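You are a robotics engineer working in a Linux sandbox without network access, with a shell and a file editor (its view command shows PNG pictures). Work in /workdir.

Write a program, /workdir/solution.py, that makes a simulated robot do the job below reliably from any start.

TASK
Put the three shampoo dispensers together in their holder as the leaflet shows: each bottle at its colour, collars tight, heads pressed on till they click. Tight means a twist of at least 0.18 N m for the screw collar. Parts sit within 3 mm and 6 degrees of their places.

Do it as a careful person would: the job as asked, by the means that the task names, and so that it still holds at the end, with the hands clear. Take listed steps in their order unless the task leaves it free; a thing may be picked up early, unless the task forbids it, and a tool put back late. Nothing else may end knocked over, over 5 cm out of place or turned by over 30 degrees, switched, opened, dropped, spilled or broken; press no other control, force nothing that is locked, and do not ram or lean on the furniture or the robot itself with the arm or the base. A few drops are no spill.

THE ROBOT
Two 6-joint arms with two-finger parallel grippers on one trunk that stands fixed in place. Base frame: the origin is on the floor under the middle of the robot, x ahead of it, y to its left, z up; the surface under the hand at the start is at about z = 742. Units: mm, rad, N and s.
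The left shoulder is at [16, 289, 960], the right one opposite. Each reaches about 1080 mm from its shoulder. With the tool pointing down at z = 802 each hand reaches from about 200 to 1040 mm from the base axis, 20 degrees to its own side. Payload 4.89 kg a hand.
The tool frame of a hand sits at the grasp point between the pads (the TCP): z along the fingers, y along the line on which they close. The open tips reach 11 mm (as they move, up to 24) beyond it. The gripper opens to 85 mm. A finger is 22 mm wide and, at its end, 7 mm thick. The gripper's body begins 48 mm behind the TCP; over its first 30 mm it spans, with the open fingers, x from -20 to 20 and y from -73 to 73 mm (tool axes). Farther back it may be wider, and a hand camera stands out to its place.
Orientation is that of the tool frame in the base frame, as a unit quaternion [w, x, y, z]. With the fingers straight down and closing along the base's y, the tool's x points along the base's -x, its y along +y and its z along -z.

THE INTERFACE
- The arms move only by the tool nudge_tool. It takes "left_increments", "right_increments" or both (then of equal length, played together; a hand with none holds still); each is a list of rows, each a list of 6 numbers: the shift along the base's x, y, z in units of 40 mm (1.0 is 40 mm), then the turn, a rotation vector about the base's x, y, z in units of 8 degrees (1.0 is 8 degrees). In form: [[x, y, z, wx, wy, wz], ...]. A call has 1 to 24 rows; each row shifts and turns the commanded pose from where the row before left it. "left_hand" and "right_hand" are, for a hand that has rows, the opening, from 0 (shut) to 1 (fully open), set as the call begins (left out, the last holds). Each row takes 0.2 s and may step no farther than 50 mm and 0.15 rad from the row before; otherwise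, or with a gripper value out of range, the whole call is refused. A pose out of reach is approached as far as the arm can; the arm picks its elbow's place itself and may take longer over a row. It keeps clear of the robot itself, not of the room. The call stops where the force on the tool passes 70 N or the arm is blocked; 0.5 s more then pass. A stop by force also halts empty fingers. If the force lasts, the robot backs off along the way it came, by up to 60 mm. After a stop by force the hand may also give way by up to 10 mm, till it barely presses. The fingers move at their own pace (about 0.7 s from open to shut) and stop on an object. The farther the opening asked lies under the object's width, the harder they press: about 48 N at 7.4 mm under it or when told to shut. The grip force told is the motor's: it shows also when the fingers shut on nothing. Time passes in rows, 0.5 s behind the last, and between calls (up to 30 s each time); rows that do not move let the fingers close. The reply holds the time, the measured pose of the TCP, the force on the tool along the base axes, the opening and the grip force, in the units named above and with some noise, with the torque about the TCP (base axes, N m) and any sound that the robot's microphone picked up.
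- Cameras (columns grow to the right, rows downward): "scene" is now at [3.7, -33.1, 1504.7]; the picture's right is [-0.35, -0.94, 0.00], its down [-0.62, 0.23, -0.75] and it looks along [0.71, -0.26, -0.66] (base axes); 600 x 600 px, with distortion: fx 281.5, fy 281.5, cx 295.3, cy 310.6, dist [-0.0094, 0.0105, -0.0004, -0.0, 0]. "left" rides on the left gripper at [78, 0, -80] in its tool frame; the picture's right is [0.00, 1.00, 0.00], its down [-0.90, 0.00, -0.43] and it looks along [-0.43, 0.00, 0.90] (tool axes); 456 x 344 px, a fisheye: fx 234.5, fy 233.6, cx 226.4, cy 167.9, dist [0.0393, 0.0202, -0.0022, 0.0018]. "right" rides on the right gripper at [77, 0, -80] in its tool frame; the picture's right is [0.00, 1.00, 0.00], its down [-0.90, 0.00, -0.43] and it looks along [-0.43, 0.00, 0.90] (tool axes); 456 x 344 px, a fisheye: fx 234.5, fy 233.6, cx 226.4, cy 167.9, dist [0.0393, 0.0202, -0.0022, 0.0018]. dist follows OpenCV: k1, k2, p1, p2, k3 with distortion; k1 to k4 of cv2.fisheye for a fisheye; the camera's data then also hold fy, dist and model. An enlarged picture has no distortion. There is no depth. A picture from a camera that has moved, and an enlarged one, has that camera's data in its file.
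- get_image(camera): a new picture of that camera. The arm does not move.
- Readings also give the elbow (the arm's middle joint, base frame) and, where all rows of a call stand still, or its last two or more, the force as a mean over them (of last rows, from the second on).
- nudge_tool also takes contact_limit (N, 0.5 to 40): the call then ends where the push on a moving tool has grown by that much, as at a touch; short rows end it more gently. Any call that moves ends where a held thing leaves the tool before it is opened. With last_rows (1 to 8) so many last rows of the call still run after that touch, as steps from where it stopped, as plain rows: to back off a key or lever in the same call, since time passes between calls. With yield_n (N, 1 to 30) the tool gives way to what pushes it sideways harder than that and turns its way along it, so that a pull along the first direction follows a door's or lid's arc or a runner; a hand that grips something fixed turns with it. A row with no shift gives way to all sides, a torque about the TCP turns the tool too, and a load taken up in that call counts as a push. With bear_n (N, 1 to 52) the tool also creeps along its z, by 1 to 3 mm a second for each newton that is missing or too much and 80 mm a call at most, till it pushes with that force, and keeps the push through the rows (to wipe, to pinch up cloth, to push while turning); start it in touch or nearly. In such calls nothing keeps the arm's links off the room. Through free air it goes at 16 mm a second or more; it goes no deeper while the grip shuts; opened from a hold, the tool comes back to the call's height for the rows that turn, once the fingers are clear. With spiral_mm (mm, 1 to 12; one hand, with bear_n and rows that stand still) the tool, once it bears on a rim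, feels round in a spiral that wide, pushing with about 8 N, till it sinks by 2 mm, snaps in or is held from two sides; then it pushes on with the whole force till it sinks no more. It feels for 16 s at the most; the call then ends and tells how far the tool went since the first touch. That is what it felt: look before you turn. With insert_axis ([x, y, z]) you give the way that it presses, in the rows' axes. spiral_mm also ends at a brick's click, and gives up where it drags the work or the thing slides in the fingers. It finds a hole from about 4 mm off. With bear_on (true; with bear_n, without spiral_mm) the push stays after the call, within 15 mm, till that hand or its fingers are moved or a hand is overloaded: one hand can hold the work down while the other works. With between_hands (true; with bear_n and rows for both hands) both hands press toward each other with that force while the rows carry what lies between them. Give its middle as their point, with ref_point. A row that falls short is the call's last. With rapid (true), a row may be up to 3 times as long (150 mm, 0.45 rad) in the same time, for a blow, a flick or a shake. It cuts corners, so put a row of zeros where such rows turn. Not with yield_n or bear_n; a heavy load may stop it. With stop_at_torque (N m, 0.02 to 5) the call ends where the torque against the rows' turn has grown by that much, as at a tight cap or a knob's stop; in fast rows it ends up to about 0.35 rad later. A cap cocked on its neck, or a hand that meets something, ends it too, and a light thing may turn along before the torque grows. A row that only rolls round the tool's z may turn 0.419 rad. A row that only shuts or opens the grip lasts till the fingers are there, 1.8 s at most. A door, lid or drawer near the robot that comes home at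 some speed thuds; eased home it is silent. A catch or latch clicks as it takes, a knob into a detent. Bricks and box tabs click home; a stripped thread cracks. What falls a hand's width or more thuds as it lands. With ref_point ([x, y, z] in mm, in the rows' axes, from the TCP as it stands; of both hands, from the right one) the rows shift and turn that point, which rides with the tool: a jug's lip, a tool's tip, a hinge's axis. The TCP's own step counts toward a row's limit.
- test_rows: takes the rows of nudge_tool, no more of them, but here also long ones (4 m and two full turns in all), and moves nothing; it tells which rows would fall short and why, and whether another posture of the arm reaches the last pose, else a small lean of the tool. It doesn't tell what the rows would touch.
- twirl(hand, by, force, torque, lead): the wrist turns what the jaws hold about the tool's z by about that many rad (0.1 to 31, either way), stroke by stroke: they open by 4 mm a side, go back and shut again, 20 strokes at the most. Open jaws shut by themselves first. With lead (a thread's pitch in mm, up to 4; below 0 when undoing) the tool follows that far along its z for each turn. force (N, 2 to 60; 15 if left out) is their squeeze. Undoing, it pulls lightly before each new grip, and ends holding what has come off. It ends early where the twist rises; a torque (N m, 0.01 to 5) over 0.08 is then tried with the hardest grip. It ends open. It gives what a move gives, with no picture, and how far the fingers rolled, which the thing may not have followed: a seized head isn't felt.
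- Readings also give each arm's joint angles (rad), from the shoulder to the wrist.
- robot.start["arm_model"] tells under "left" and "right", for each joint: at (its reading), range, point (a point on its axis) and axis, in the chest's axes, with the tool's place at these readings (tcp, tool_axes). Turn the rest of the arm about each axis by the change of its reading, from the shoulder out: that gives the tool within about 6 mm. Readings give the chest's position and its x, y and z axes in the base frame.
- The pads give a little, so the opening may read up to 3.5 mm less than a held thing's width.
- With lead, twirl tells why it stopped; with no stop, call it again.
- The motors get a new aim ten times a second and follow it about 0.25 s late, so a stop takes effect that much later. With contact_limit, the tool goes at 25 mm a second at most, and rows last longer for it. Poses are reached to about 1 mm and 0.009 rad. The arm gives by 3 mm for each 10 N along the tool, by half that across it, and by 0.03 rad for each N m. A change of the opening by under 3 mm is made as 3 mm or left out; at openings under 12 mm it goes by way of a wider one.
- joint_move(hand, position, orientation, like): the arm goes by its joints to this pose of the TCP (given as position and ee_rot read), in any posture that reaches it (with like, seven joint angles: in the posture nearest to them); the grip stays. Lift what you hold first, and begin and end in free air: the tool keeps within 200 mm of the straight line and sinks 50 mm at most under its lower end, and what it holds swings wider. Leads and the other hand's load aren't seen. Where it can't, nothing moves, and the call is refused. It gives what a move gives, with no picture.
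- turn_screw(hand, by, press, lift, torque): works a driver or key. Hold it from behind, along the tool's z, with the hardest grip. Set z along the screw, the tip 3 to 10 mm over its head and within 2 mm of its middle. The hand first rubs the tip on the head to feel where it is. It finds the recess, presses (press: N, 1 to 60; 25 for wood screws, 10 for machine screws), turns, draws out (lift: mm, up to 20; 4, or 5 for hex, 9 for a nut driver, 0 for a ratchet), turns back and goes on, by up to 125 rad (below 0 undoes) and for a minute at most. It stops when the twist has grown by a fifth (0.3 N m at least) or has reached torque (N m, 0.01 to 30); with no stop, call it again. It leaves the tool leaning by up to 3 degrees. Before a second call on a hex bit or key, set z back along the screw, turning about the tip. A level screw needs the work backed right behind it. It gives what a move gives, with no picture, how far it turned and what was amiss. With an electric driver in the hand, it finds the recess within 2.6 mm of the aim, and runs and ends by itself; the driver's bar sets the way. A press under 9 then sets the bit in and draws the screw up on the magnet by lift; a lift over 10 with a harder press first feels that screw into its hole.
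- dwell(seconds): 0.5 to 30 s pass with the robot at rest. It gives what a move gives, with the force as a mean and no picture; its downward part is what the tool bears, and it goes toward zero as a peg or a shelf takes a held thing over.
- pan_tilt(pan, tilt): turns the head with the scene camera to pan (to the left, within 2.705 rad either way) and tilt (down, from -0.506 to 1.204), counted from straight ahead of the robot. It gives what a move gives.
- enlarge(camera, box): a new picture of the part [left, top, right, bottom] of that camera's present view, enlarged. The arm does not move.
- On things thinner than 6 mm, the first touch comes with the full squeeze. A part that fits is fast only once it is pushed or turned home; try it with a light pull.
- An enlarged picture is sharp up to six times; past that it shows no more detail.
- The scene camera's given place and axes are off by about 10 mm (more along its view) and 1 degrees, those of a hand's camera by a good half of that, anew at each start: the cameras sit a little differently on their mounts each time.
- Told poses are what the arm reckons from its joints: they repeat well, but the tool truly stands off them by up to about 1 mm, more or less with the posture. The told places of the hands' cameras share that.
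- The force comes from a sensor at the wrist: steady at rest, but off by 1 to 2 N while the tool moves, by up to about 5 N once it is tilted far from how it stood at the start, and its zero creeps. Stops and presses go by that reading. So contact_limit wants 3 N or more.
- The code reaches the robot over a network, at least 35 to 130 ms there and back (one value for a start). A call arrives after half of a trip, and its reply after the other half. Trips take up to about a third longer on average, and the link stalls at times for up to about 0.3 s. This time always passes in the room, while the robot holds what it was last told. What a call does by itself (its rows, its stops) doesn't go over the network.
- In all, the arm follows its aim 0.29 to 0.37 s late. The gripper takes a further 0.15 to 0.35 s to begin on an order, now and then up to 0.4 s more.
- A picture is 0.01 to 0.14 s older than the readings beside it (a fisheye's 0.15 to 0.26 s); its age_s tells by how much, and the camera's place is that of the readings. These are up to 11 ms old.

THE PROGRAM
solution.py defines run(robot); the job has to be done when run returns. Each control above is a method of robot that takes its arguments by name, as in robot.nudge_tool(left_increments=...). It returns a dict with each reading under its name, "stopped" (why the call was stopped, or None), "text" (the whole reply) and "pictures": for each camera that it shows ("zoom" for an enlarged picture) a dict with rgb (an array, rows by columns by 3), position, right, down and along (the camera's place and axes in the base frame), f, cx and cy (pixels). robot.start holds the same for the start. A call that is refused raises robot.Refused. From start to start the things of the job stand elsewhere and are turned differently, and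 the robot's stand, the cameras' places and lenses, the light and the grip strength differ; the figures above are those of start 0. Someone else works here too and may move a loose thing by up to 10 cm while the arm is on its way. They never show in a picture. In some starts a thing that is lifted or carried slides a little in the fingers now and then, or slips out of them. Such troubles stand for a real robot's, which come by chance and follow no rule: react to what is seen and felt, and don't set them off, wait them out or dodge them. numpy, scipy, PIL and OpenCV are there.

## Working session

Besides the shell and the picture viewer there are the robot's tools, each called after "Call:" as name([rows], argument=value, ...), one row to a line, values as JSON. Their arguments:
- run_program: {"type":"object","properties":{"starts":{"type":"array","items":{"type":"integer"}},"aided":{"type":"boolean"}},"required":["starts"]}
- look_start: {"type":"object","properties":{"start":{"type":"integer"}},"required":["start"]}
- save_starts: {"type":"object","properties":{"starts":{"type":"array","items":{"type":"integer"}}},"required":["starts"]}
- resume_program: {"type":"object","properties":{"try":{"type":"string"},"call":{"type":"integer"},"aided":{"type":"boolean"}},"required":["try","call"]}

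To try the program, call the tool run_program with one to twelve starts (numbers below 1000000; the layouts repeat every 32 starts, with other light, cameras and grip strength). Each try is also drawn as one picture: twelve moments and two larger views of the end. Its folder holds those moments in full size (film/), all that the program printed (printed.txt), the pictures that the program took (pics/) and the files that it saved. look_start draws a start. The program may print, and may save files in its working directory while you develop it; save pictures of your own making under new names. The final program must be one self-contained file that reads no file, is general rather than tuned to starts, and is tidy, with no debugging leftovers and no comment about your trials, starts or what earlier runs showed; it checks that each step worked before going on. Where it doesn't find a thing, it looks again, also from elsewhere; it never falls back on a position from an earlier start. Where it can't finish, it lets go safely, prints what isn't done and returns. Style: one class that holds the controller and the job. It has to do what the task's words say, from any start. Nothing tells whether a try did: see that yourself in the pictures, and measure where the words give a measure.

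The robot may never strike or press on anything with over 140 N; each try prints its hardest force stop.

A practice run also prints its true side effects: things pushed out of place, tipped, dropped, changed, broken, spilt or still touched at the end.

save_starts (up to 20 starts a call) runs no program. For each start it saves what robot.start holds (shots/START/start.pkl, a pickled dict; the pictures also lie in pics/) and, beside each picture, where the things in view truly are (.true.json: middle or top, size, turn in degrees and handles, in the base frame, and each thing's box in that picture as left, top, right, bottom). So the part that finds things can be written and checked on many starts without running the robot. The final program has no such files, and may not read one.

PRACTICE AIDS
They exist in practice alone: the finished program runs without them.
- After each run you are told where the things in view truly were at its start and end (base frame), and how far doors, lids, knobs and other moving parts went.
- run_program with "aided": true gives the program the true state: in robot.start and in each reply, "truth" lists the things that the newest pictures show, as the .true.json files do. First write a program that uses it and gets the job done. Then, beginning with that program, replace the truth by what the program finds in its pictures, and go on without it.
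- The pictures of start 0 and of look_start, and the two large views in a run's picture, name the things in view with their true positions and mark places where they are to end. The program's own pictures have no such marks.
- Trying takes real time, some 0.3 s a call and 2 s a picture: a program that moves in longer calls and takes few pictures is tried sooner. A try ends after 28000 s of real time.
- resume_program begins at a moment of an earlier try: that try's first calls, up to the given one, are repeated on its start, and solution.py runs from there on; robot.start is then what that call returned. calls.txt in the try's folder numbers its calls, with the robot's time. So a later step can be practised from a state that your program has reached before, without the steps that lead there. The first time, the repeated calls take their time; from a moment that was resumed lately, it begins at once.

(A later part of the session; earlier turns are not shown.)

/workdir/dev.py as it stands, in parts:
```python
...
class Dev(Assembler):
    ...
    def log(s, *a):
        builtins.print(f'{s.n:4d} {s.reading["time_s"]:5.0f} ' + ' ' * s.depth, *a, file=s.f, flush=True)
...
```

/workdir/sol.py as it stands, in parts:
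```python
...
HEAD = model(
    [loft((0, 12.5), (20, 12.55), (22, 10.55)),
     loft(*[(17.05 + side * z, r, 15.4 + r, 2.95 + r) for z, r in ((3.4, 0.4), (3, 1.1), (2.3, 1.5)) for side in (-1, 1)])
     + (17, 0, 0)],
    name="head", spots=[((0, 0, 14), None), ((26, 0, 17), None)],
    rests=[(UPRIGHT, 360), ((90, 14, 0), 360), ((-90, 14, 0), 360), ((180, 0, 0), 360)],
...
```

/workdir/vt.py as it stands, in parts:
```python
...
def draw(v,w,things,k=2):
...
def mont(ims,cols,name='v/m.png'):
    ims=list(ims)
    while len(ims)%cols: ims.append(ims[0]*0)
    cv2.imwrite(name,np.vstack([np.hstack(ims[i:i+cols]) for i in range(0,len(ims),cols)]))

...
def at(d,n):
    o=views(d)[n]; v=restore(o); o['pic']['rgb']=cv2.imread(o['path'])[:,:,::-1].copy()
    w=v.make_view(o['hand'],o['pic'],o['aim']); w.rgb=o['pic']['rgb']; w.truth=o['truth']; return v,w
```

Call:
run_program(starts=[33,34,49,59,37,58,47,54,36,42,32,46], aided=true)

```text
start 33: the program ran to its end; ended at 940 s after 499 calls; force stops 0; side effects: none; picture: runs/020_start33/film.png
truly, at the start (base frame, mm): bottle holder middle [903.0, 106.0, 759.0], turned 109.0 degrees; pink pump bottle middle [889.0, -146.0, 805.0], turned 108.0 degrees; dip pump middle [752.0, 299.0, 815.0], turned 103.0 degrees; blue pump bottle middle [959.0, -242.0, 805.0], turned 97.0 degrees; dip pump middle [734.0, 372.0, 815.0], turned 103.0 degrees; yellow pump bottle middle [1041.0, -114.0, 805.0], turned 113.0 degrees; dip pump middle [717.0, 445.0, 815.0], turned 103.0 degrees; screw collar middle [834.0, 319.0, 752.0], turned -77.0 degrees; pump head middle [918.0, 339.0, 754.0], turned 103.0 degrees; screw collar middle [817.0, 392.0, 752.0], turned -77.0 degrees; pump head middle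 [901.0, 412.0, 754.0], turned 103.0 degrees; screw collar middle [800.0, 465.0, 752.0], turned -77.0 degrees; pump head middle [883.0, 485.0, 754.0], turned 103.0 degrees; dispenser leaflet middle [623.0, 54.0, 872.0], turned 103.0 degrees; pump tray middle [812.0, 391.0, 769.0], turned 103.0 degrees
truly, at the end (base frame, mm): bottle holder middle [900.0, 106.0, 759.0], turned 107.0 degrees; pink pump bottle middle [924.0, 27.0, 811.0], turned 107.0 degrees; dip pump middle [900.0, 106.0, 833.0], turned 105.0 degrees; blue pump bottle middle [900.0, 106.0, 811.0], turned 107.0 degrees; dip pump middle [924.0, 27.0, 833.0], turned 102.0 degrees; yellow pump bottle middle [876.0, 184.0, 811.0], turned -163.0 degrees; dip pump middle [876.0, 184.0, 833.0], turned 103.0 degrees; screw collar middle [876.0, 184.0, 869.0], turned -88.0 degrees; pump head middle [935.0, 30.0, 907.0], turned 107.0 degrees; screw collar middle [924.0, 27.0, 869.0], turned -69.0 degrees; pump head middle [887.0, 187.0, 903.0], turned 107.0 degrees; screw collar middle [900.0, 106.0, 869.0], turned -83.0 degrees; pump head middle [910.0, 109.0, 903.0], turned 107.0 degrees
truly, parts that move: pink ribbon drawer slides from 0 (shut) to 117 (open) mm: 0 at the start, 0 to 0 on the way, 0 at the end; red ribbon drawer slides from 0 (shut) to 117 (open) mm: 0 at the start, 0 to 0 on the way, 0 at the end
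Trying again: a bottle slipped out of the fingers.
Trying again: a head is not where it was.
Trying again: no hand can take a head from where it is.
Trying again: no hand can take a head from where it is.
Trying again: no hand can take a head from where it is.
Trying again: no hand can take a head from where it is.
Trying again: no hand can take a head from where it is.
Trying again: no hand can take a head from where it is.
Trying again: no hand can take a head from where it is.
Trying again: no hand can take a head from where it is.
Giving up: no hand can take a head from where it is.
Not done on the pink dispenser: head.

start 34: the program ran to its end; ended at 993 s after 518 calls; force stops 0; side effects: none; picture: runs/020_start34/film.png
truly, at the start (base frame, mm): bottle holder middle [792.0, -215.0, 764.0], turned 87.0 degrees; pink pump bottle middle [678.0, -448.0, 810.0], turned 81.0 degrees; dip pump middle [745.0, 2.0, 820.0], turned 80.0 degrees; blue pump bottle middle [697.0, -566.0, 810.0], turned 70.0 degrees; dip pump middle [759.0, 76.0, 820.0], turned 80.0 degrees; yellow pump bottle middle [828.0, -488.0, 810.0], turned 86.0 degrees; dip pump middle [772.0, 150.0, 820.0], turned 80.0 degrees; screw collar middle [829.0, -13.0, 757.0], turned -100.0 degrees; pump head middle [913.0, -28.0, 759.0], turned 80.0 degrees; screw collar middle [843.0, 61.0, 757.0], turned -100.0 degrees; pump head middle [927.0, 45.0, 759.0], turned 80.0 degrees; screw collar middle [856.0, 135.0, 757.0], turned -100.0 degrees; pump head middle [940.0, 119.0, 759.0], turned 80.0 degrees; dispenser leaflet middle [528.0, -176.0, 876.0], turned 80.0 degrees; bottle tray middle [749.0, -521.0, 751.0], turned 77.0 degrees; pump tray middle [838.0,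 62.0, 773.0], turned 80.0 degrees
truly, at the end (base frame, mm): bottle holder middle [792.0, -215.0, 764.0], turned 87.0 degrees; pink pump bottle middle [788.0, -297.0, 816.0], turned 87.0 degrees; dip pump middle [797.0, -133.0, 838.0], turned 74.0 degrees; blue pump bottle middle [793.0, -216.0, 816.0], turned 87.0 degrees; yellow pump bottle middle [797.0, -133.0, 816.0], turned 85.0 degrees; dip pump middle [788.0, -297.0, 838.0], turned 75.0 degrees; screw collar middle [793.0, -216.0, 874.0], turned -111.0 degrees; pump head middle [804.0, -216.0, 907.0], turned 88.0 degrees; screw collar middle [788.0, -297.0, 874.0], turned -113.0 degrees; pump head middle [799.0, -299.0, 912.0], turned 86.0 degrees; screw collar middle [797.0, -133.0, 874.0], turned -115.0 degrees; pump head middle [808.0, -134.0, 907.0], turned 86.0 degrees
Trying again: the right hand was held up on its way.
Trying again: a head is not where it was.
Trying again: a head is not where it was.
Trying again: no hand can take a head from where it is.
Trying again: no hand can take a head from where it is.
Trying again: no hand can take a head from where it is.
Trying again: no hand can take a head from where it is.
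Trying again: no hand can take a head from where it is.
Trying again: no hand can take a head from where it is.
Trying again: no hand can take a head from where it is.
Giving up: no hand can take a head from where it is.
Not done on the pink dispenser: head.
Not done on the yellow dispenser: head.

start 49: the program ran to its end; ended at 931 s after 506 calls; force stops 0; side effects: none; picture: runs/020_start49/film.png
truly, at the start (base frame, mm): bottle holder middle [842.0, -80.0, 767.0], turned 97.0 degrees; pink pump bottle middle [740.0, -321.0, 813.0], turned 94.0 degrees; dip pump middle [754.0, 150.0, 823.0], turned 89.0 degrees; blue pump bottle middle [785.0, -431.0, 813.0], turned 83.0 degrees; dip pump middle [756.0, 225.0, 823.0], turned 89.0 degrees; yellow pump bottle middle [895.0, -326.0, 813.0], turned 99.0 degrees; dip pump middle [758.0, 300.0, 823.0], turned 89.0 degrees; screw collar middle [839.0, 148.0, 760.0], turned -91.0 degrees; pump head middle [925.0, 145.0, 762.0], turned 89.0 degrees; screw collar middle [841.0, 222.0, 760.0], turned -91.0 degrees; pump head middle [927.0, 220.0, 762.0], turned 89.0 degrees; screw collar middle [843.0, 297.0, 760.0], turned -91.0 degrees; pump head middle [929.0, 295.0, 762.0], turned 89.0 degrees; dispenser leaflet middle [566.0, -35.0, 879.0], turned 88.0 degrees; pump tray middle [836.0, 223.0, 776.0], turned 89.0 degrees
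truly, at the end (base frame, mm): bottle holder middle [842.0, -80.0, 767.0], turned 97.0 degrees; pink pump bottle middle [852.0, -161.0, 819.0], turned 95.0 degrees; dip pump middle [843.0, -81.0, 841.0], turned 94.0 degrees; blue pump bottle middle [842.0, -80.0, 819.0], turned 97.0 degrees; dip pump middle [852.0, -161.0, 841.0], turned 92.0 degrees; yellow pump bottle middle [832.0, 1.0, 819.0], turned 95.0 degrees; dip pump middle [832.0, 1.0, 841.0], turned 82.0 degrees; screw collar middle [832.0, 1.0, 877.0], turned -111.0 degrees; pump head middle [854.0, -79.0, 914.0], turned 98.0 degrees; screw collar middle [842.0, -80.0, 877.0], turned -112.0 degrees; pump head middle [843.0, 1.0, 910.0], turned 92.0 degrees; screw collar middle [852.0, -161.0, 877.0], turned -97.0 degrees; pump head middle [868.0, 307.0, 762.0], turned 90.0 degrees; pump tray middle [836.0, 223.0, 776.0], turned 89.0 degrees; dispenser leaflet middle [566.0, -35.0, 879.0], turned 88.0 degrees
Trying again: a head is not where it was.
Trying again: the fingers did not close properly on a head.
Trying again: a head is not where it was.
CRASH

start 59: the program ran to its end; ended at 807 s after 412 calls; force stops 0; side effects: none; picture: runs/020_start59/film.png
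truly, at the start (base frame, mm): bottle holder middle [737.0, -273.0, 761.0], turned 65.0 degrees; pink pump bottle middle [643.0, -551.0, 807.0], turned 93.0 degrees; dip pump middle [721.0, -60.0, 817.0], turned 80.0 degrees; blue pump bottle middle [686.0, -662.0, 807.0], turned 82.0 degrees; dip pump middle [735.0, 14.0, 817.0], turned 80.0 degrees; yellow pump bottle middle [798.0, -558.0, 807.0], turned 98.0 degrees; dip pump middle [748.0, 88.0, 817.0], turned 80.0 degrees; screw collar middle [805.0, -75.0, 754.0], turned -100.0 degrees; pump head middle [889.0, -90.0, 756.0], turned 80.0 degrees; screw collar middle [818.0, -1.0, 754.0], turned -100.0 degrees; pump head middle [903.0, -16.0, 756.0], turned 80.0 degrees; screw collar middle [832.0, 73.0, 754.0], turned -100.0 degrees; pump head middle [916.0, 57.0, 756.0], turned 80.0 degrees; dispenser leaflet middle [504.0, -239.0, 874.0], turned 80.0 degrees; bottle tray middle [727.0, -607.0, 748.0], turned 89.0 degrees; pump tray middle [813.0, 0.0, 771.0], turned 80.0 degrees
truly, at the end (base frame, mm): bottle holder middle [737.0, -273.0, 761.0], turned 65.0 degrees; pink pump bottle middle [702.0, -347.0, 813.0], turned 63.0 degrees; blue pump bottle middle [737.0, -272.0, 813.0], turned 64.0 degrees; dip pump middle [772.0, -199.0, 835.0], turned 79.0 degrees; yellow pump bottle middle [772.0, -199.0, 813.0], turned 63.0 degrees; dip pump middle [701.0, -347.0, 835.0], turned 84.0 degrees; screw collar middle [702.0, -347.0, 871.0], turned -108.0 degrees; pump head middle [711.0, -351.0, 905.0], turned 65.0 degrees; screw collar middle [772.0, -199.0, 871.0], turned -105.0 degrees; pump head middle [748.0, -277.0, 905.0], turned 67.0 degrees; screw collar middle [737.0, -272.0, 871.0], turned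 -105.0 degrees; pump head middle [782.0, -203.0, 905.0], turned 65.0 degrees

start 37: the program ran to its end; ended at 1010 s after 582 calls; force stops 0; side effects: none; picture: runs/020_start37/film.png
truly, at the start (base frame, mm): bottle holder middle [869.0, 19.0, 762.0], turned -122.0 degrees; pink pump bottle middle [919.0, 289.0, 808.0], turned -84.0 degrees; dip pump middle [934.0, -202.0, 818.0], turned -93.0 degrees; blue pump bottle middle [870.0, 397.0, 808.0], turned -95.0 degrees; dip pump middle [931.0, -276.0, 818.0], turned -93.0 degrees; yellow pump bottle middle [763.0, 289.0, 808.0], turned -79.0 degrees; dip pump middle [927.0, -351.0, 818.0], turned -93.0 degrees; screw collar middle [849.0, -198.0, 755.0], turned 87.0 degrees; pump head middle [764.0, -193.0, 757.0], turned -93.0 degrees; screw collar middle [846.0, -272.0, 755.0], turned 87.0 degrees; pump head middle [760.0, -268.0, 757.0], turned -93.0 degrees; screw collar middle [842.0, -347.0, 755.0], turned 87.0 degrees; pump head middle [757.0, -343.0, 757.0], turned -93.0 degrees; pump tray middle [851.0, -273.0, 772.0], turned -93.0 degrees
truly, at the end (base frame, mm): bottle holder middle [869.0, 19.0, 762.0], turned -122.0 degrees; pink pump bottle middle [912.0, 89.0, 814.0], turned -122.0 degrees; blue pump bottle middle [869.0, 19.0, 814.0], turned -124.0 degrees; yellow pump bottle middle [826.0, -50.0, 814.0], turned -123.0 degrees; screw collar middle [826.0, -50.0, 872.0], turned 72.0 degrees; pump head middle [817.0, -44.0, 906.0], turned -122.0 degrees; screw collar middle [869.0, 19.0, 872.0], turned 73.0 degrees; pump head middle [904.0, 95.0, 912.0], turned -122.0 degrees; screw collar middle [912.0, 89.0, 872.0], turned 78.0 degrees; pump head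 middle [860.0, 25.0, 906.0], turned -122.0 degrees
Trying again: a bottle slipped out of the fingers.
Trying again: a bottle met something 31 mm over its place.
Trying again: a head is not where it was.
Trying again: no hand can take a head from where it is.
Trying again: no hand can take a head from where it is.
Trying again: no hand can take a head from where it is.
Trying again: no hand can take a head from where it is.
Trying again: no hand can take a head from where it is.
Trying again: no hand can take a head from where it is.
Trying again: no hand can take a head from where it is.
Trying again: no hand can take a head from where it is.
Giving up: no hand can take a head from where it is.
Not done on the pink dispenser: head.

start 58: the program ran to its end; ended at 848 s after 461 calls; force stops 0; side effects: none; picture: runs/020_start58/film.png
truly, at the start (base frame, mm): bottle holder middle [892.0, -23.0, 766.0], turned -116.0 degrees; pink pump bottle middle [989.0, 229.0, 812.0], turned -97.0 degrees; dip pump middle [898.0, -244.0, 822.0], turned -103.0 degrees; blue pump bottle middle [966.0, 345.0, 812.0], turned -108.0 degrees; dip pump middle [881.0, -317.0, 822.0], turned -103.0 degrees; yellow pump bottle middle [838.0, 263.0, 812.0], turned -92.0 degrees; dip pump middle [864.0, -390.0, 822.0], turned -103.0 degrees; screw collar middle [815.0, -225.0, 759.0], turned 77.0 degrees; pump head middle [732.0, -205.0, 761.0], turned -103.0 degrees; screw collar middle [798.0, -298.0, 759.0], turned 77.0 degrees; pump head middle [715.0, -278.0, 761.0], turned -103.0 degrees; screw collar middle [781.0, -371.0, 759.0], turned 77.0 degrees; pump head middle [697.0, -351.0, 761.0], turned -103.0 degrees; pump tray middle [803.0, -299.0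, 775.0], turned -103.0 degrees
truly, at the end (base frame, mm): bottle holder middle [892.0, -23.0, 766.0], turned -116.0 degrees; pink pump bottle middle [928.0, 50.0, 818.0], turned -117.0 degrees; dip pump middle [928.0, 51.0, 840.0], turned -99.0 degrees; blue pump bottle middle [892.0, -23.0, 818.0], turned -119.0 degrees; dip pump middle [856.0, -96.0, 840.0], turned -102.0 degrees; yellow pump bottle middle [855.0, -96.0, 818.0], turned -119.0 degrees; dip pump middle [892.0, -22.0, 840.0], turned -102.0 degrees; screw collar middle [855.0, -96.0, 876.0], turned 69.0 degrees; pump head middle [732.0, -205.0, 761.0], turned -103.0 degrees; screw collar middle [892.0, -23.0, 876.0], turned 68.0 degrees; pump head middle [715.0, -278.0, 761.0], turned -103.0 degrees; screw collar middle [928.0, 50.0, 876.0], turned 72.0 degrees; pump head middle [919.0, 55.0, 916.0], turned -117.0 degrees; dispenser leaflet middle [1135.0, -7.0, 878.0], turned -102.0 degrees; bottle tray middle [916.0, 299.0, 753.0], turned -101.0 degrees; pump tray middle [803.0, -299.0, 775.0], turned -103.0 degrees
Trying again: a head is not where it was.
CRASH

start 47: the program ran to its end; ended at 1093 s after 588 calls; force stops 1, the hardest at 82 N; side effects: none; picture: runs/020_start47/film.png
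truly, at the start (base frame, mm): bottle holder middle [879.0, -66.0, 764.0], turned 88.0 degrees; pink pump bottle middle [827.0, -294.0, 810.0], turned 89.0 degrees; dip pump middle [794.0, 166.0, 820.0], turned 89.0 degrees; blue pump bottle middle [862.0, -408.0, 810.0], turned 78.0 degrees; dip pump middle [796.0, 241.0, 820.0], turned 89.0 degrees; yellow pump bottle middle [981.0, -314.0, 810.0], turned 94.0 degrees; dip pump middle [798.0, 316.0, 820.0], turned 89.0 degrees; screw collar middle [879.0, 164.0, 757.0], turned -91.0 degrees; pump head middle [965.0, 162.0, 759.0], turned 89.0 degrees; screw collar middle [881.0, 239.0, 757.0], turned -91.0 degrees; pump head middle [967.0, 237.0, 759.0], turned 89.0 degrees; screw collar middle [883.0, 314.0, 757.0], turned -91.0 degrees; pump head middle [969.0, 312.0, 759.0], turned 89.0 degrees; dispenser leaflet middle [604.0, -49.0, 877.0], turned 90.0 degrees; pump tray middle [876.0, 239.0, 774.0], turned 89.0 degrees; pink ribbon drawer middle [349.0, -582.0, 1042.0], slid to 0.0 (shut 0.0, open 117.0)
truly, at the end (base frame, mm): bottle holder middle [880.0, -66.0, 764.0], turned 88.0 degrees; pink pump bottle middle [877.0, -148.0, 816.0], turned 86.0 degrees; dip pump middle [880.0, -67.0, 838.0], turned 85.0 degrees; blue pump bottle middle [880.0, -67.0, 816.0], turned 88.0 degrees; dip pump middle [877.0, -149.0, 838.0], turned 82.0 degrees; yellow pump bottle middle [882.0, 15.0, 816.0], turned 87.0 degrees; dip pump middle [883.0, 15.0, 838.0], turned 91.0 degrees; screw collar middle [877.0, -148.0, 874.0], turned -74.0 degrees; pump head middle [892.0, -68.0, 911.0], turned 88.0 degrees; screw collar middle [882.0, 15.0, 874.0], turned -103.0 degrees; pump head middle [965.0, 171.0, 759.0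], turned 91.0 degrees; screw collar middle [880.0, -67.0, 874.0], turned -104.0 degrees; pump head middle [894.0, 15.0, 907.0], turned 88.0 degrees; pump tray middle [876.0, 239.0, 774.0], turned 89.0 degrees; dispenser leaflet middle [607.0, -47.0, 877.0], turned 92.0 degrees
truly, parts that move: pink ribbon drawer slides from 0 (shut) to 117 (open) mm: 0 at the start, 0 to 0 on the way, 0 at the end
Trying again: the right hand was held up on its way.
Trying again: a head is not where it was.
Trying again: a head is not where it was.
CRASH

start 54: the program ran to its end; ended at 992 s after 535 calls; force stops 0; side effects: none; picture: runs/020_start54/film.png
truly, at the start (base frame, mm): bottle holder middle [805.0, 19.0, 767.0], turned -105.0 degrees; pink pump bottle middle [908.0, 265.0, 813.0], turned -81.0 degrees; dip pump middle [922.0, -183.0, 823.0], turned -84.0 degrees; blue pump bottle middle [853.0, 371.0, 813.0], turned -92.0 degrees; dip pump middle [929.0, -258.0, 823.0], turned -84.0 degrees; yellow pump bottle middle [753.0, 256.0, 813.0], turned -76.0 degrees; dip pump middle [936.0, -332.0, 823.0], turned -84.0 degrees; screw collar middle [837.0, -191.0, 760.0], turned 96.0 degrees; pump head middle [752.0, -199.0, 762.0], turned -84.0 degrees; screw collar middle [844.0, -266.0, 760.0], turned 96.0 degrees; pump head middle [759.0, -274.0, 762.0], turned -84.0 degrees; screw collar middle [852.0, -340.0, 760.0], turned 96.0 degrees; pump head middle [766.0, -349.0, 762.0], turned -84.0 degrees; pump tray middle [849.0, -265.0, 776.0], turned -84.0 degrees; bottle tray middle [818.0, 312.0, 754.0], turned -85.0 degrees
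truly, at the end (base frame, mm): bottle holder middle [805.0, 19.0, 767.0], turned -105.0 degrees; pink pump bottle middle [827.0, 99.0, 819.0], turned -105.0 degrees; dip pump middle [783.0, -59.0, 841.0], turned -86.0 degrees; blue pump bottle middle [805.0, 19.0, 819.0], turned -107.0 degrees; dip pump middle [805.0, 20.0, 841.0], turned -72.0 degrees; yellow pump bottle middle [783.0, -60.0, 819.0], turned -107.0 degrees; dip pump middle [827.0, 100.0, 841.0], turned -70.0 degrees; screw collar middle [827.0, 99.0, 877.0], turned 83.0 degrees; pump head middle [795.0, 23.0, 911.0], turned -105.0 degrees; screw collar middle [783.0, -60.0, 877.0], turned 85.0 degrees; pump head middle [773.0, -56.0, 911.0], turned -106.0 degrees; screw collar middle [805.0, 19.0, 877.0], turned 84.0 degrees; pump head middle [817.0, 102.0, 911.0], turned -104.0 degrees
Trying again: a pump is not where it was.
Trying again: the pink head did not click.
Trying again: the pink head did not click.

start 36: the program ran to its end; ended at 1072 s after 564 calls; force stops 0; side effects: none; picture: runs/020_start36/film.png
truly, at the start (base frame, mm): bottle holder middle [826.0, -183.0, 768.0], turned 84.0 degrees; pink pump bottle middle [733.0, -431.0, 814.0], turned 90.0 degrees; dip pump middle [750.0, 32.0, 824.0], turned 83.0 degrees; blue pump bottle middle [769.0, -545.0, 814.0], turned 79.0 degrees; dip pump middle [759.0, 107.0, 824.0], turned 83.0 degrees; yellow pump bottle middle [887.0, -448.0, 814.0], turned 95.0 degrees; dip pump middle [769.0, 181.0, 824.0], turned 83.0 degrees; screw collar middle [834.0, 22.0, 761.0], turned -97.0 degrees; pump head middle [919.0, 11.0, 763.0], turned 83.0 degrees; screw collar middle [844.0, 96.0, 761.0], turned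 -97.0 degrees; pump head middle [929.0, 85.0, 763.0], turned 83.0 degrees; screw collar middle [853.0, 170.0, 761.0], turned -97.0 degrees; pump head middle [938.0, 160.0, 763.0], turned 83.0 degrees; dispenser leaflet middle [526.0, -160.0, 880.0], turned 85.0 degrees; bottle tray middle [813.0, -493.0, 755.0], turned 86.0 degrees
truly, at the end (base frame, mm): bottle holder middle [826.0, -183.0, 768.0], turned 84.0 degrees; pink pump bottle middle [817.0, -265.0, 820.0], turned 84.0 degrees; dip pump middle [817.0, -266.0, 842.0], turned 73.0 degrees; blue pump bottle middle [827.0, -184.0, 820.0], turned 83.0 degrees; dip pump middle [827.0, -184.0, 842.0], turned 77.0 degrees; yellow pump bottle middle [836.0, -102.0, 820.0], turned 84.0 degrees; dip pump middle [836.0, -102.0, 842.0], turned 77.0 degrees; screw collar middle [827.0, -184.0, 878.0], turned -51.0 degrees; pump head middle [848.0, -104.0, 915.0], turned 84.0 degrees; screw collar middle [817.0, -265.0, 878.0], turned -112.0 degrees; pump head middle [838.0, -185.0, 911.0], turned 84.0 degrees; screw collar middle [836.0, -102.0, 878.0], turned -99.0 degrees; pump head middle [888.0, -282.0, 759.0], turned 106.0 degrees; pump tray middle [839.0, 97.0, 777.0], turned 83.0 degrees; dispenser leaflet middle [524.0, -159.0, 880.0], turned 86.0 degrees
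Trying again: a bottle slipped out of the fingers.
Trying again: a head is not where it was.
Trying again: a head is not where it was.
Trying again: a head is not where it was.
Trying again: a head is not where it was.
CRASH

start 42: the program ran to its end; ended at 902 s after 477 calls; force stops 0; side effects: none; picture: runs/020_start42/film.png
truly, at the start (base frame, mm): bottle holder middle [856.0, -38.0, 764.0], turned 93.0 degrees; pink pump bottle middle [782.0, -299.0, 810.0], turned 94.0 degrees; dip pump middle [750.0, 171.0, 820.0], turned 92.0 degrees; blue pump bottle middle [827.0, -410.0, 810.0], turned 83.0 degrees; dip pump middle [747.0, 246.0, 820.0], turned 92.0 degrees; yellow pump bottle middle [937.0, -305.0, 810.0], turned 99.0 degrees; dip pump middle [743.0, 321.0, 820.0], turned 92.0 degrees; screw collar middle [835.0, 174.0, 757.0], turned -88.0 degrees; pump head middle [920.0, 178.0, 759.0], turned 92.0 degrees; screw collar middle [832.0, 249.0, 757.0], turned -88.0 degrees; pump head middle [917.0, 253.0, 759.0], turned 92.0 degrees; screw collar middle [828.0, 324.0, 757.0], turned -88.0 degrees; pump head middle [914.0, 328.0, 759.0], turned 92.0 degrees; dispenser leaflet middle [578.0, -52.0, 877.0], turned 92.0 degrees; pump tray middle [827.0, 249.0, 773.0], turned 92.0 degrees
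truly, at the end (base frame, mm): bottle holder middle [856.0, -38.0, 764.0], turned 93.0 degrees; pink pump bottle middle [860.0, -121.0, 816.0], turned 92.0 degrees; dip pump middle [860.0, -121.0, 838.0], turned 93.0 degrees; blue pump bottle middle [856.0, -38.0, 816.0], turned 91.0 degrees; dip pump middle [856.0, -38.0, 838.0], turned 93.0 degrees; yellow pump bottle middle [851.0, 44.0, 816.0], turned 91.0 degrees; dip pump middle [852.0, 43.0, 838.0], turned 93.0 degrees; screw collar middle [860.0, -121.0, 874.0], turned -94.0 degrees; pump head middle [872.0, -120.0, 911.0], turned 93.0 degrees; screw collar middle [851.0, 44.0, 874.0], turned -98.0 degrees; pump head middle [917.0, 253.0, 759.0], turned 92.0 degrees; screw collar middle [856.0, -38.0, 874.0], turned -92.0 degrees; pump head middle [867.0, -37.0, 908.0], turned 93.0 degrees; dispenser leaflet middle [578.0, -52.0, 877.0], turned 92.0 degrees; bottle tray middle [867.0, -355.0, 751.0], turned 90.0 degrees; pump tray middle [827.0, 249.0, 773.0], turned 92.0 degrees
Trying again: a head is not where it was.
Trying again: a head is not where it was.
CRASH

start 32: the program ran to its end; ended at 810 s after 415 calls; force stops 0; side effects: none; picture: runs/020_start32/film.png
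truly, at the start (base frame, mm): bottle holder middle [790.0, -308.0, 751.0], turned 76.0 degrees; pink pump bottle middle [674.0, -545.0, 797.0], turned 85.0 degrees; dip pump middle [724.0, -67.0, 807.0], turned 81.0 degrees; blue pump bottle middle [702.0, -660.0, 797.0], turned 74.0 degrees; dip pump middle [736.0, 7.0, 807.0], turned 81.0 degrees; yellow pump bottle middle [827.0, -573.0, 797.0], turned 90.0 degrees; dip pump middle [748.0, 81.0, 807.0], turned 81.0 degrees; screw collar middle [808.0, -81.0, 744.0], turned -99.0 degrees; pump head middle [892.0, -95.0, 746.0], turned 81.0 degrees; screw collar middle [820.0, -7.0, 744.0], turned -99.0 degrees; pump head middle [905.0, -21.0, 746.0], turned 81.0 degrees; screw collar middle [832.0, 67.0, 744.0], turned -99.0 degrees; pump head middle [917.0, 53.0, 746.0], turned 81.0 degrees; bottle tray middle [750.0, -612.0, 738.0], turned 81.0 degrees; dispenser leaflet middle [509.0, -249.0, 864.0], turned 81.0 degrees; pump tray middle [815.0, -6.0, 761.0], turned 81.0 degrees
truly, at the end (base frame, mm): bottle holder middle [790.0, -308.0, 751.0], turned 76.0 degrees; pink pump bottle middle [770.0, -387.0, 803.0], turned 74.0 degrees; blue pump bottle middle [790.0, -308.0, 803.0], turned 74.0 degrees; dip pump middle [770.0, -388.0, 825.0], turned 76.0 degrees; yellow pump bottle middle [810.0, -228.0, 803.0], turned 74.0 degrees; dip pump middle [810.0, -228.0, 825.0], turned 66.0 degrees; screw collar middle [790.0, -308.0, 861.0], turned -108.0 degrees; pump head middle [820.0, -231.0, 896.0], turned 76.0 degrees; screw collar middle [810.0, -228.0, 861.0], turned -110.0 degrees; pump head middle [780.0, -390.0, 895.0], turned 76.0 degrees; screw collar middle [770.0, -387.0, 861.0], turned -109.0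 degrees; pump head middle [801.0, -310.0, 895.0], turned 75.0 degrees
Trying again: the yellow dispenser's place did not look as expected.

start 46: the program ran to its end; ended at 1071 s after 613 calls; force stops 0; side effects: none; picture: runs/020_start46/film.png
truly, at the start (base frame, mm): bottle holder middle [873.0, 51.0, 757.0], turned -85.0 degrees; pink pump bottle middle [930.0, 333.0, 803.0], turned -83.0 degrees; dip pump middle [922.0, -152.0, 813.0], turned -91.0 degrees; blue pump bottle middle [879.0, 441.0, 803.0], turned -94.0 degrees; dip pump middle [920.0, -227.0, 813.0], turned -91.0 degrees; yellow pump bottle middle [775.0, 330.0, 803.0], turned -78.0 degrees; dip pump middle [918.0, -302.0, 813.0], turned -91.0 degrees; screw collar middle [837.0, -150.0, 750.0], turned 89.0 degrees; pump head middle [751.0, -148.0, 752.0], turned -91.0 degrees; screw collar middle [835.0, -225.0, 750.0], turned 89.0 degrees; pump head middle [749.0, -223.0, 752.0], turned -91.0 degrees; screw collar middle [833.0, -300.0, 750.0], turned 89.0 degrees; pump head middle [747.0, -298.0, 752.0], turned -91.0 degrees; pump tray middle [840.0, -225.0, 766.0], turned -91.0 degrees
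truly, at the end (base frame, mm): bottle holder middle [873.0, 52.0, 757.0], turned -85.0 degrees; pink pump bottle middle [867.0, 134.0, 809.0], turned -85.0 degrees; dip pump middle [874.0, 51.0, 831.0], turned -89.0 degrees; blue pump bottle middle [874.0, 51.0, 809.0], turned -85.0 degrees; dip pump middle [868.0, 134.0, 831.0], turned -87.0 degrees; yellow pump bottle middle [880.0, -30.0, 809.0], turned -86.0 degrees; dip pump middle [880.0, -30.0, 831.0], turned -88.0 degrees; screw collar middle [880.0, -30.0, 867.0], turned 84.0 degrees; pump head middle [863.0, 50.0, 901.0], turned -85.0 degrees; screw collar middle [874.0, 51.0, 867.0], turned 85.0 degrees; pump head middle [870.0, -30.0, 907.0], turned -85.0 degrees; screw collar middle [867.0, 134.0, 867.0], turned 84.0 degrees; pump head middle [858.0, 134.0, 907.0], turned -85.0 degrees; pump tray middle [840.0, -225.0, 766.0], turned -91.0 degrees; dispenser leaflet middle [1108.0, 58.0, 869.0], turned -91.0 degrees
Trying again: the blue head did not click.
Trying again: the blue head did not click.
Trying again: a head is not where it was.
Trying again: a head is not where it was.
CRASH
```

```bash
cd /workdir; cat > tr <<'E'
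#!/bin/bash
# tr run : troubles
for d in runs/$(printf %03d $1)_*; do echo "${d#*start}: $(grep -a 'TROUBLE\|CRASH\|heard: [^s]\|out of reach\|END' $d/log.txt | sed 's/  */ /g; s/!! TROUBLE//; s/~.*!!//' | awk '{n=$1; $1="";$2=""; if ($0!=p) printf "%s%s;", n, substr($0,2,60); p=$0}')"; done
E
chmod +x tr; ./tr 20; grep -A30 CRASH runs/020_start49/log.txt | tail -8; W=200 ./lg 20 33 495 499
```

```text
32: 327 the yellow dispenser's place did not look as expected;415 END [1162s cpu 80];
33: 55 a bottle slipped out of the fingers;425 a head is not where it was;498 no hand can take a head from where it is;499 END [1416s cpu 117];
34: 41 right hand out of reach, approached as far as the arm can: ;41 the right hand was held up on its way;427 a head is not where it was;516 no hand can take a head from where it is;518 END [1513s cpu 120];
36: 70 a bottle slipped out of the fingers;440 a head is not where it was;498 heard: thud;513 a head is not where it was;564 !! CRASH Traceback (most recent call last):;564 END [1624s cpu 113];
37: 53 a bottle slipped out of the fingers;67 a bottle met something 31 mm over its place;539 a head is not where it was;581 no hand can take a head from where it is;582 END [1529s cpu 126];
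42: 423 a head is not where it was;477 !! CRASH Traceback (most recent call last):;477 END [1334s cpu 88];
46: 443 the blue head did not click;537 a head is not where it was;613 !! CRASH Traceback (most recent call last):;613 END [1608s cpu 125];
47: 50 right hand out of reach, approached as far as the arm can: ;50 the right hand was held up on its way;499 a head is not where it was;588 !! CRASH Traceback (most recent call last):;588 END [1638s cpu 134];
49: 450 a head is not where it was;465 the fingers did not close properly on a head;504 a head is not where it was;506 !! CRASH Traceback (most recent call last):;506 END [1400s cpu 97];
54: 126 a pump is not where it was;404 the pink head did not click;535 END [1506s cpu 90];
58: 459 a head is not where it was;461 !! CRASH Traceback (most recent call last):;461 END [1243s cpu 79];
59: 412 END [1186s cpu 78];
  File "solution.py", line 1257, in g
    try: return f(s, *a, **k)
                ~^^^^^^^^^^^^
  File "solution.py", line 950, in install
    pairs = min(pairings, key=lambda pairs: sum(min(ways[pair].cost, 30) for pair in pairs))
ValueError: min() iterable argument is empty

 506   931  END [1400s cpu 97]
 495 906 ~ l 5 [-0 0 26 0 0 0] p [876.4 184 949.1] F [0.6 0.2 -0.8] T [-0.04, 0.05, -0.02] w 0.0 g 33.0 
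 496 907 ~ l 1 [0 0 0 0 0 0] _hand=0 p [876.4 183.9 949] F [0.5 0.2 -0.9] T [-0.01, 0.03, -0.02] w 0.0 g 32.8 
 497 909 ~ l 6 [0.3 0.2 60 0 0 0] p [876.2 183.9 1009.4] F [0.4 0.1 -0.5] T [-0.02, 0.03, -0.02] w 0.0 g 33.2 
 498 909 fit head 1 [498] 0.84 share 0.95 moved [0.7 -0.4 -6.5] [0 0 -0.3] [876.7 183.5 902.6] yaw 16.3 tilt 0.0 ERR [-0.2 -0.5 -0.4] true yaw 107.0 tilt 0
 498 909 > install [1365s cpu 90]
 498 909 > stopover head [1365s cpu 90]
 498 909 !! TROUBLE no hand can take a head from where it is
 498 909 > install [1369s cpu 93]
 498 909 > stopover head [1369s cpu 93]
 498 909 !! TROUBLE no hand can take a head from where it is
 498 909 > install [1372s cpu 96]
 498 909 > stopover head [1372s cpu 97]
 498 909 !! TROUBLE no hand can take a head from where it is
 498 909 > install [1375s cpu 99]
 498 909 > stopover head [1375s cpu 99]
 498 909 !! TROUBLE no hand can take a head from where it is
 498 909 > install [1378s cpu 102]
 498 909 > stopover head [1379s cpu 102]
 498 909 !! TROUBLE no hand can take a head from where it is
 498 909 > install [1381s cpu 105]
 498 909 > stopover head [1381s cpu 105]
 498 909 !! TROUBLE no hand can take a head from where it is
 498 909 > install [1384s cpu 108]
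 498 909 > stopover head [1384s cpu 108]
 498 909 !! TROUBLE no hand can take a head from where it is
 498 909 > install [1387s cpu 111]
 498 909 > stopover head [1387s cpu 111]
 498 909 !! TROUBLE no hand can take a head from where it is
 498 909 > install [1390s cpu 114]
 498 909 > stopover head [1390s cpu 114]
 498 909 !! TROUBLE no hand can take a head from where it is
 498 909 > let_go [1393s cpu 117]
 499 940 ~ l 18 [-468.9 102.1 465.9 0.1 -0.3 -16.2] p [407.5 285.9 1475.2] F [-0.1 0.2 -0.5] T [-0.01, 0.07, 0.0] w 0.0 g 33.0 
 499 940 END [1416s cpu 117]
```

```bash
cd /workdir; W=170 ./lg 20 33 421 432; for x in "34 427" "36 440" "37 539" "42 423" "46 537" "47 499" "49 450" "58 459"; do set -- $x; echo "-- $1"; W=150 ./lg 20 $1 $(($2-4)) $2 | grep "snap\|fit\|limit=15"; done; cat > t2.py <<'E'
from vt import *
ims=[]
for s,n in ((33,425),(34,427),(37,539),(46,537)):
    v,w=at(f'runs/020_start{s}',n); ims.append(cv2.resize(draw(v,w,[p for p in v.parts if p.shape is HEAD],1),(450,450)))
mont(ims,4)
E
python t2.py
```

```text
 421 788 ~ l 1 [0.4 0 -2 0 0 0] p [935.9 27.1 944.9] F [-7.4 2.8 56.3] T [0.18, 0.26, -0.02] w 0.0 g 31.0 
 422 791 ~ l 8 [-9.5 -0.9 45 0 0 0] p [928.2 26.8 949.5] F [1.8 0 -1.2] T [0.02, 0.13, -0.02] w 0.0 g 32.6 
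 423 792 ~ l 1 [0 0 0 0 0 0] _hand=0 p [928.2 26.8 949.7] F [1.8 0 -1.1] T [0.0, 0.15, -0.03] w 0.0 g 32.6 
 424 794 ~ l 7 [-25.3 -2.3 54.3 0 0 0] p [903 24.4 1004.6] F [1.4 -0.1 -1.4] T [0.07, 0.11, -0.02] w 0.0 g 33.5 
 425 794 fit head 1 [425] 0.37 share 1.00 moved [0 0 0] [0 0 0] [930.4 27.7 909.3] yaw 20.2 tilt 0.0 ERR [-1.7 0.4 2.3] true yaw 109.0 tilt 9
 425 794 !! TROUBLE a head is not where it was
 425 794 > install [1187s cpu 76]
 425 794 > hunt head [1187s cpu 76]
 426 798 ~ l 17 [1.3 104.1 -4.1 -61.3 41 84.6] _hand=85 p [904.4 127.9 1000.1] F [0.4 -1.6 -1.9] T [0.09, 0.01, 0.01] w 85.1 g 0.0 
 427 798 fit head 1 [427] 0.46 share 1.00 moved [0 0 0] [0 0 0] [930.4 27.7 903.1] yaw 18.8 tilt 0.0 ERR [-1.6 0.1 -3.9] true yaw 109.0 tilt 9
 427 798 fit head 1 [427] 0.10 share 1.00 moved [0 0 0] [0 0 0] [903.7 106.1 903.2] yaw 18.8 tilt 0.0 ERR [-28.4 78.5 -3.8] true yaw 109.0 tilt 9
 427 798 fit head 1 [427] 0.00 share 0.00 moved [0 0 0] [0 0 0] [877.2 183 903.3] yaw 18.8 tilt 0.0 ERR [-54.9 155.3 -3.7] true yaw 109.0 tilt 9
 427 798 detect head [427] .41 .34 .34 .31 none
 428 805 ~ l 24 [-38.5 -89.9 -56.2 60.2 -48.7 -119.8] _hand=85 p [865.9 38 943.7] F [1.5 0.3 -1] T [-0.03, 0.15, -0.05] w 85.1 g 0.2 
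 429 811 ~ l 24 [-56.4 -79.2 35.4 78.6 0.8 -98.5] _hand=85 p [810.1 -41.6 979.3] F [2.4 0.4 -0.3] T [-0.03, 0.21, -0.01] w 85.1 g 0.2 
 430 811 fit head 1 [430] 0.53 share 1.00 moved [0.4 -0.5 5.4] [0 0 -2.5] [930.8 27.2 908.5] yaw 16.2 tilt 0.0 ERR [-1.1 -0.8 1.5] true yaw 109.0 tilt 9
 430 811 fit head 1 [430] 0.09 share 1.00 moved [0 0 0] [0 0 0] [903.7 106.1 903.2] yaw 18.8 tilt 0.0 ERR [-28.4 78.5 -3.8] true yaw 109.0 tilt 9
 430 811 fit head 1 [430] 0.00 share 0.00 moved [0 0 0] [0 0 0] [877.2 183 903.3] yaw 18.8 tilt 0.0 ERR [-54.9 155.3 -3.7] true yaw 109.0 tilt 9
 430 811 detect head [430] .44 .35 .33 .31 none
 431 814 ~ l 4 [29.8 18 21.2 -5.1 8.7 -0.1] _hand=85 p [839.3 -23.1 1001.1] F [1.9 -0 -0.7] T [0.03, 0.14, 0.0] w 85.1 g 0.2 
 432 814 fit head 1 [432] 0.45 share 1.00 moved [0 0 0] [0 0 0] [930.4 27.7 903.1] yaw 18.8 tilt 0.0 ERR [-1.6 0.1 -3.9] true yaw 109.0 tilt 9
 432 814 fit head 1 [432] 0.11 share 1.00 moved [0 0 0] [0 0 0] [903.7 106.1 903.2] yaw 18.8 tilt 0.0 ERR [-28.4 78.5 -3.8] true yaw 109.0 tilt 9
 432 814 fit head 1 [432] 0.00 share 0.00 moved [0 0 0] [0 0 0] [877.2 183 903.3] yaw 18.8 tilt 0.0 ERR [-54.9 155.3 -3.7] true yaw 109.0 tilt 9
 432 814 detect head [432] .58 .56 .44 .41 [835.5 144.7 751.8] yaw -71.4 tilt 87.2 ERR [-103.3 104.1 -157.8] true yaw 109.0 tilt 9
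 432 814 > pick head [1207s cpu 83]
-- 34
 427 812 fit head 1 [427] 0.37 share 1.00 moved [0 0 0] [0 0 0] [788.4 -297.3 914.1] yaw -3.0 tilt 0.0 ERR [-0.2 1.1 2.1] true yaw 86.0 tilt 9
-- 36
 440 844 fit head 1 [440] 0.09 share 1.00 moved [0 0 0] [0 0 0] [817.2 -265.9 922.9] yaw -5.6 tilt 0.0 ERR [-6.3 0.1 18.9] true yaw 86.0 tilt 76
-- 37
 539 909 fit head 1 [539] 0.35 share 1.00 moved [0 0 0] [0 0 0] [913.1 88.8 912.4] yaw 148.5 tilt 0.0 ERR [0.1 -0.7 0.4] true yaw -122.0 tilt 7
-- 42
 423 802 fit head 1 [423] 0.39 share 1.00 moved [0 0 0] [0 0 0] [860.2 -119.8 913.7] yaw 3.5 tilt 0.0 ERR [-1.3 0.8 2.7] true yaw 93.0 tilt 9
-- 46
 537 916 fit head 1 [537] 0.47 share 1.00 moved [0 0 0] [0 0 0] [868 134.4 906.4] yaw -174.9 tilt 0.0 ERR [-0.4 -0.5 -0.6] true yaw -85.0 tilt 7
-- 47
 499 908 fit head 1 [499] 0.39 share 1.00 moved [0 0 0] [0 0 0] [880.2 -66.6 914.4] yaw -1.0 tilt 0.0 ERR [-1.3 1.3 3.4] true yaw 88.0 tilt 9
-- 49
 450 837 fit head 1 [450] 0.39 share 1.00 moved [0 0 0] [0 0 0] [842 -80.3 917.1] yaw 8.0 tilt 0.0 ERR [-1.6 0.2 3.1] true yaw 98.0 tilt 9
-- 58
 459 842 fit head 1 [459] 0.33 share 1.00 moved [0 0 0] [0 0 0] [929 48.5 918.4] yaw 154.1 tilt 0.0 ERR [0.6 -1.9 2.4] true yaw -117.0 tilt 8
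```

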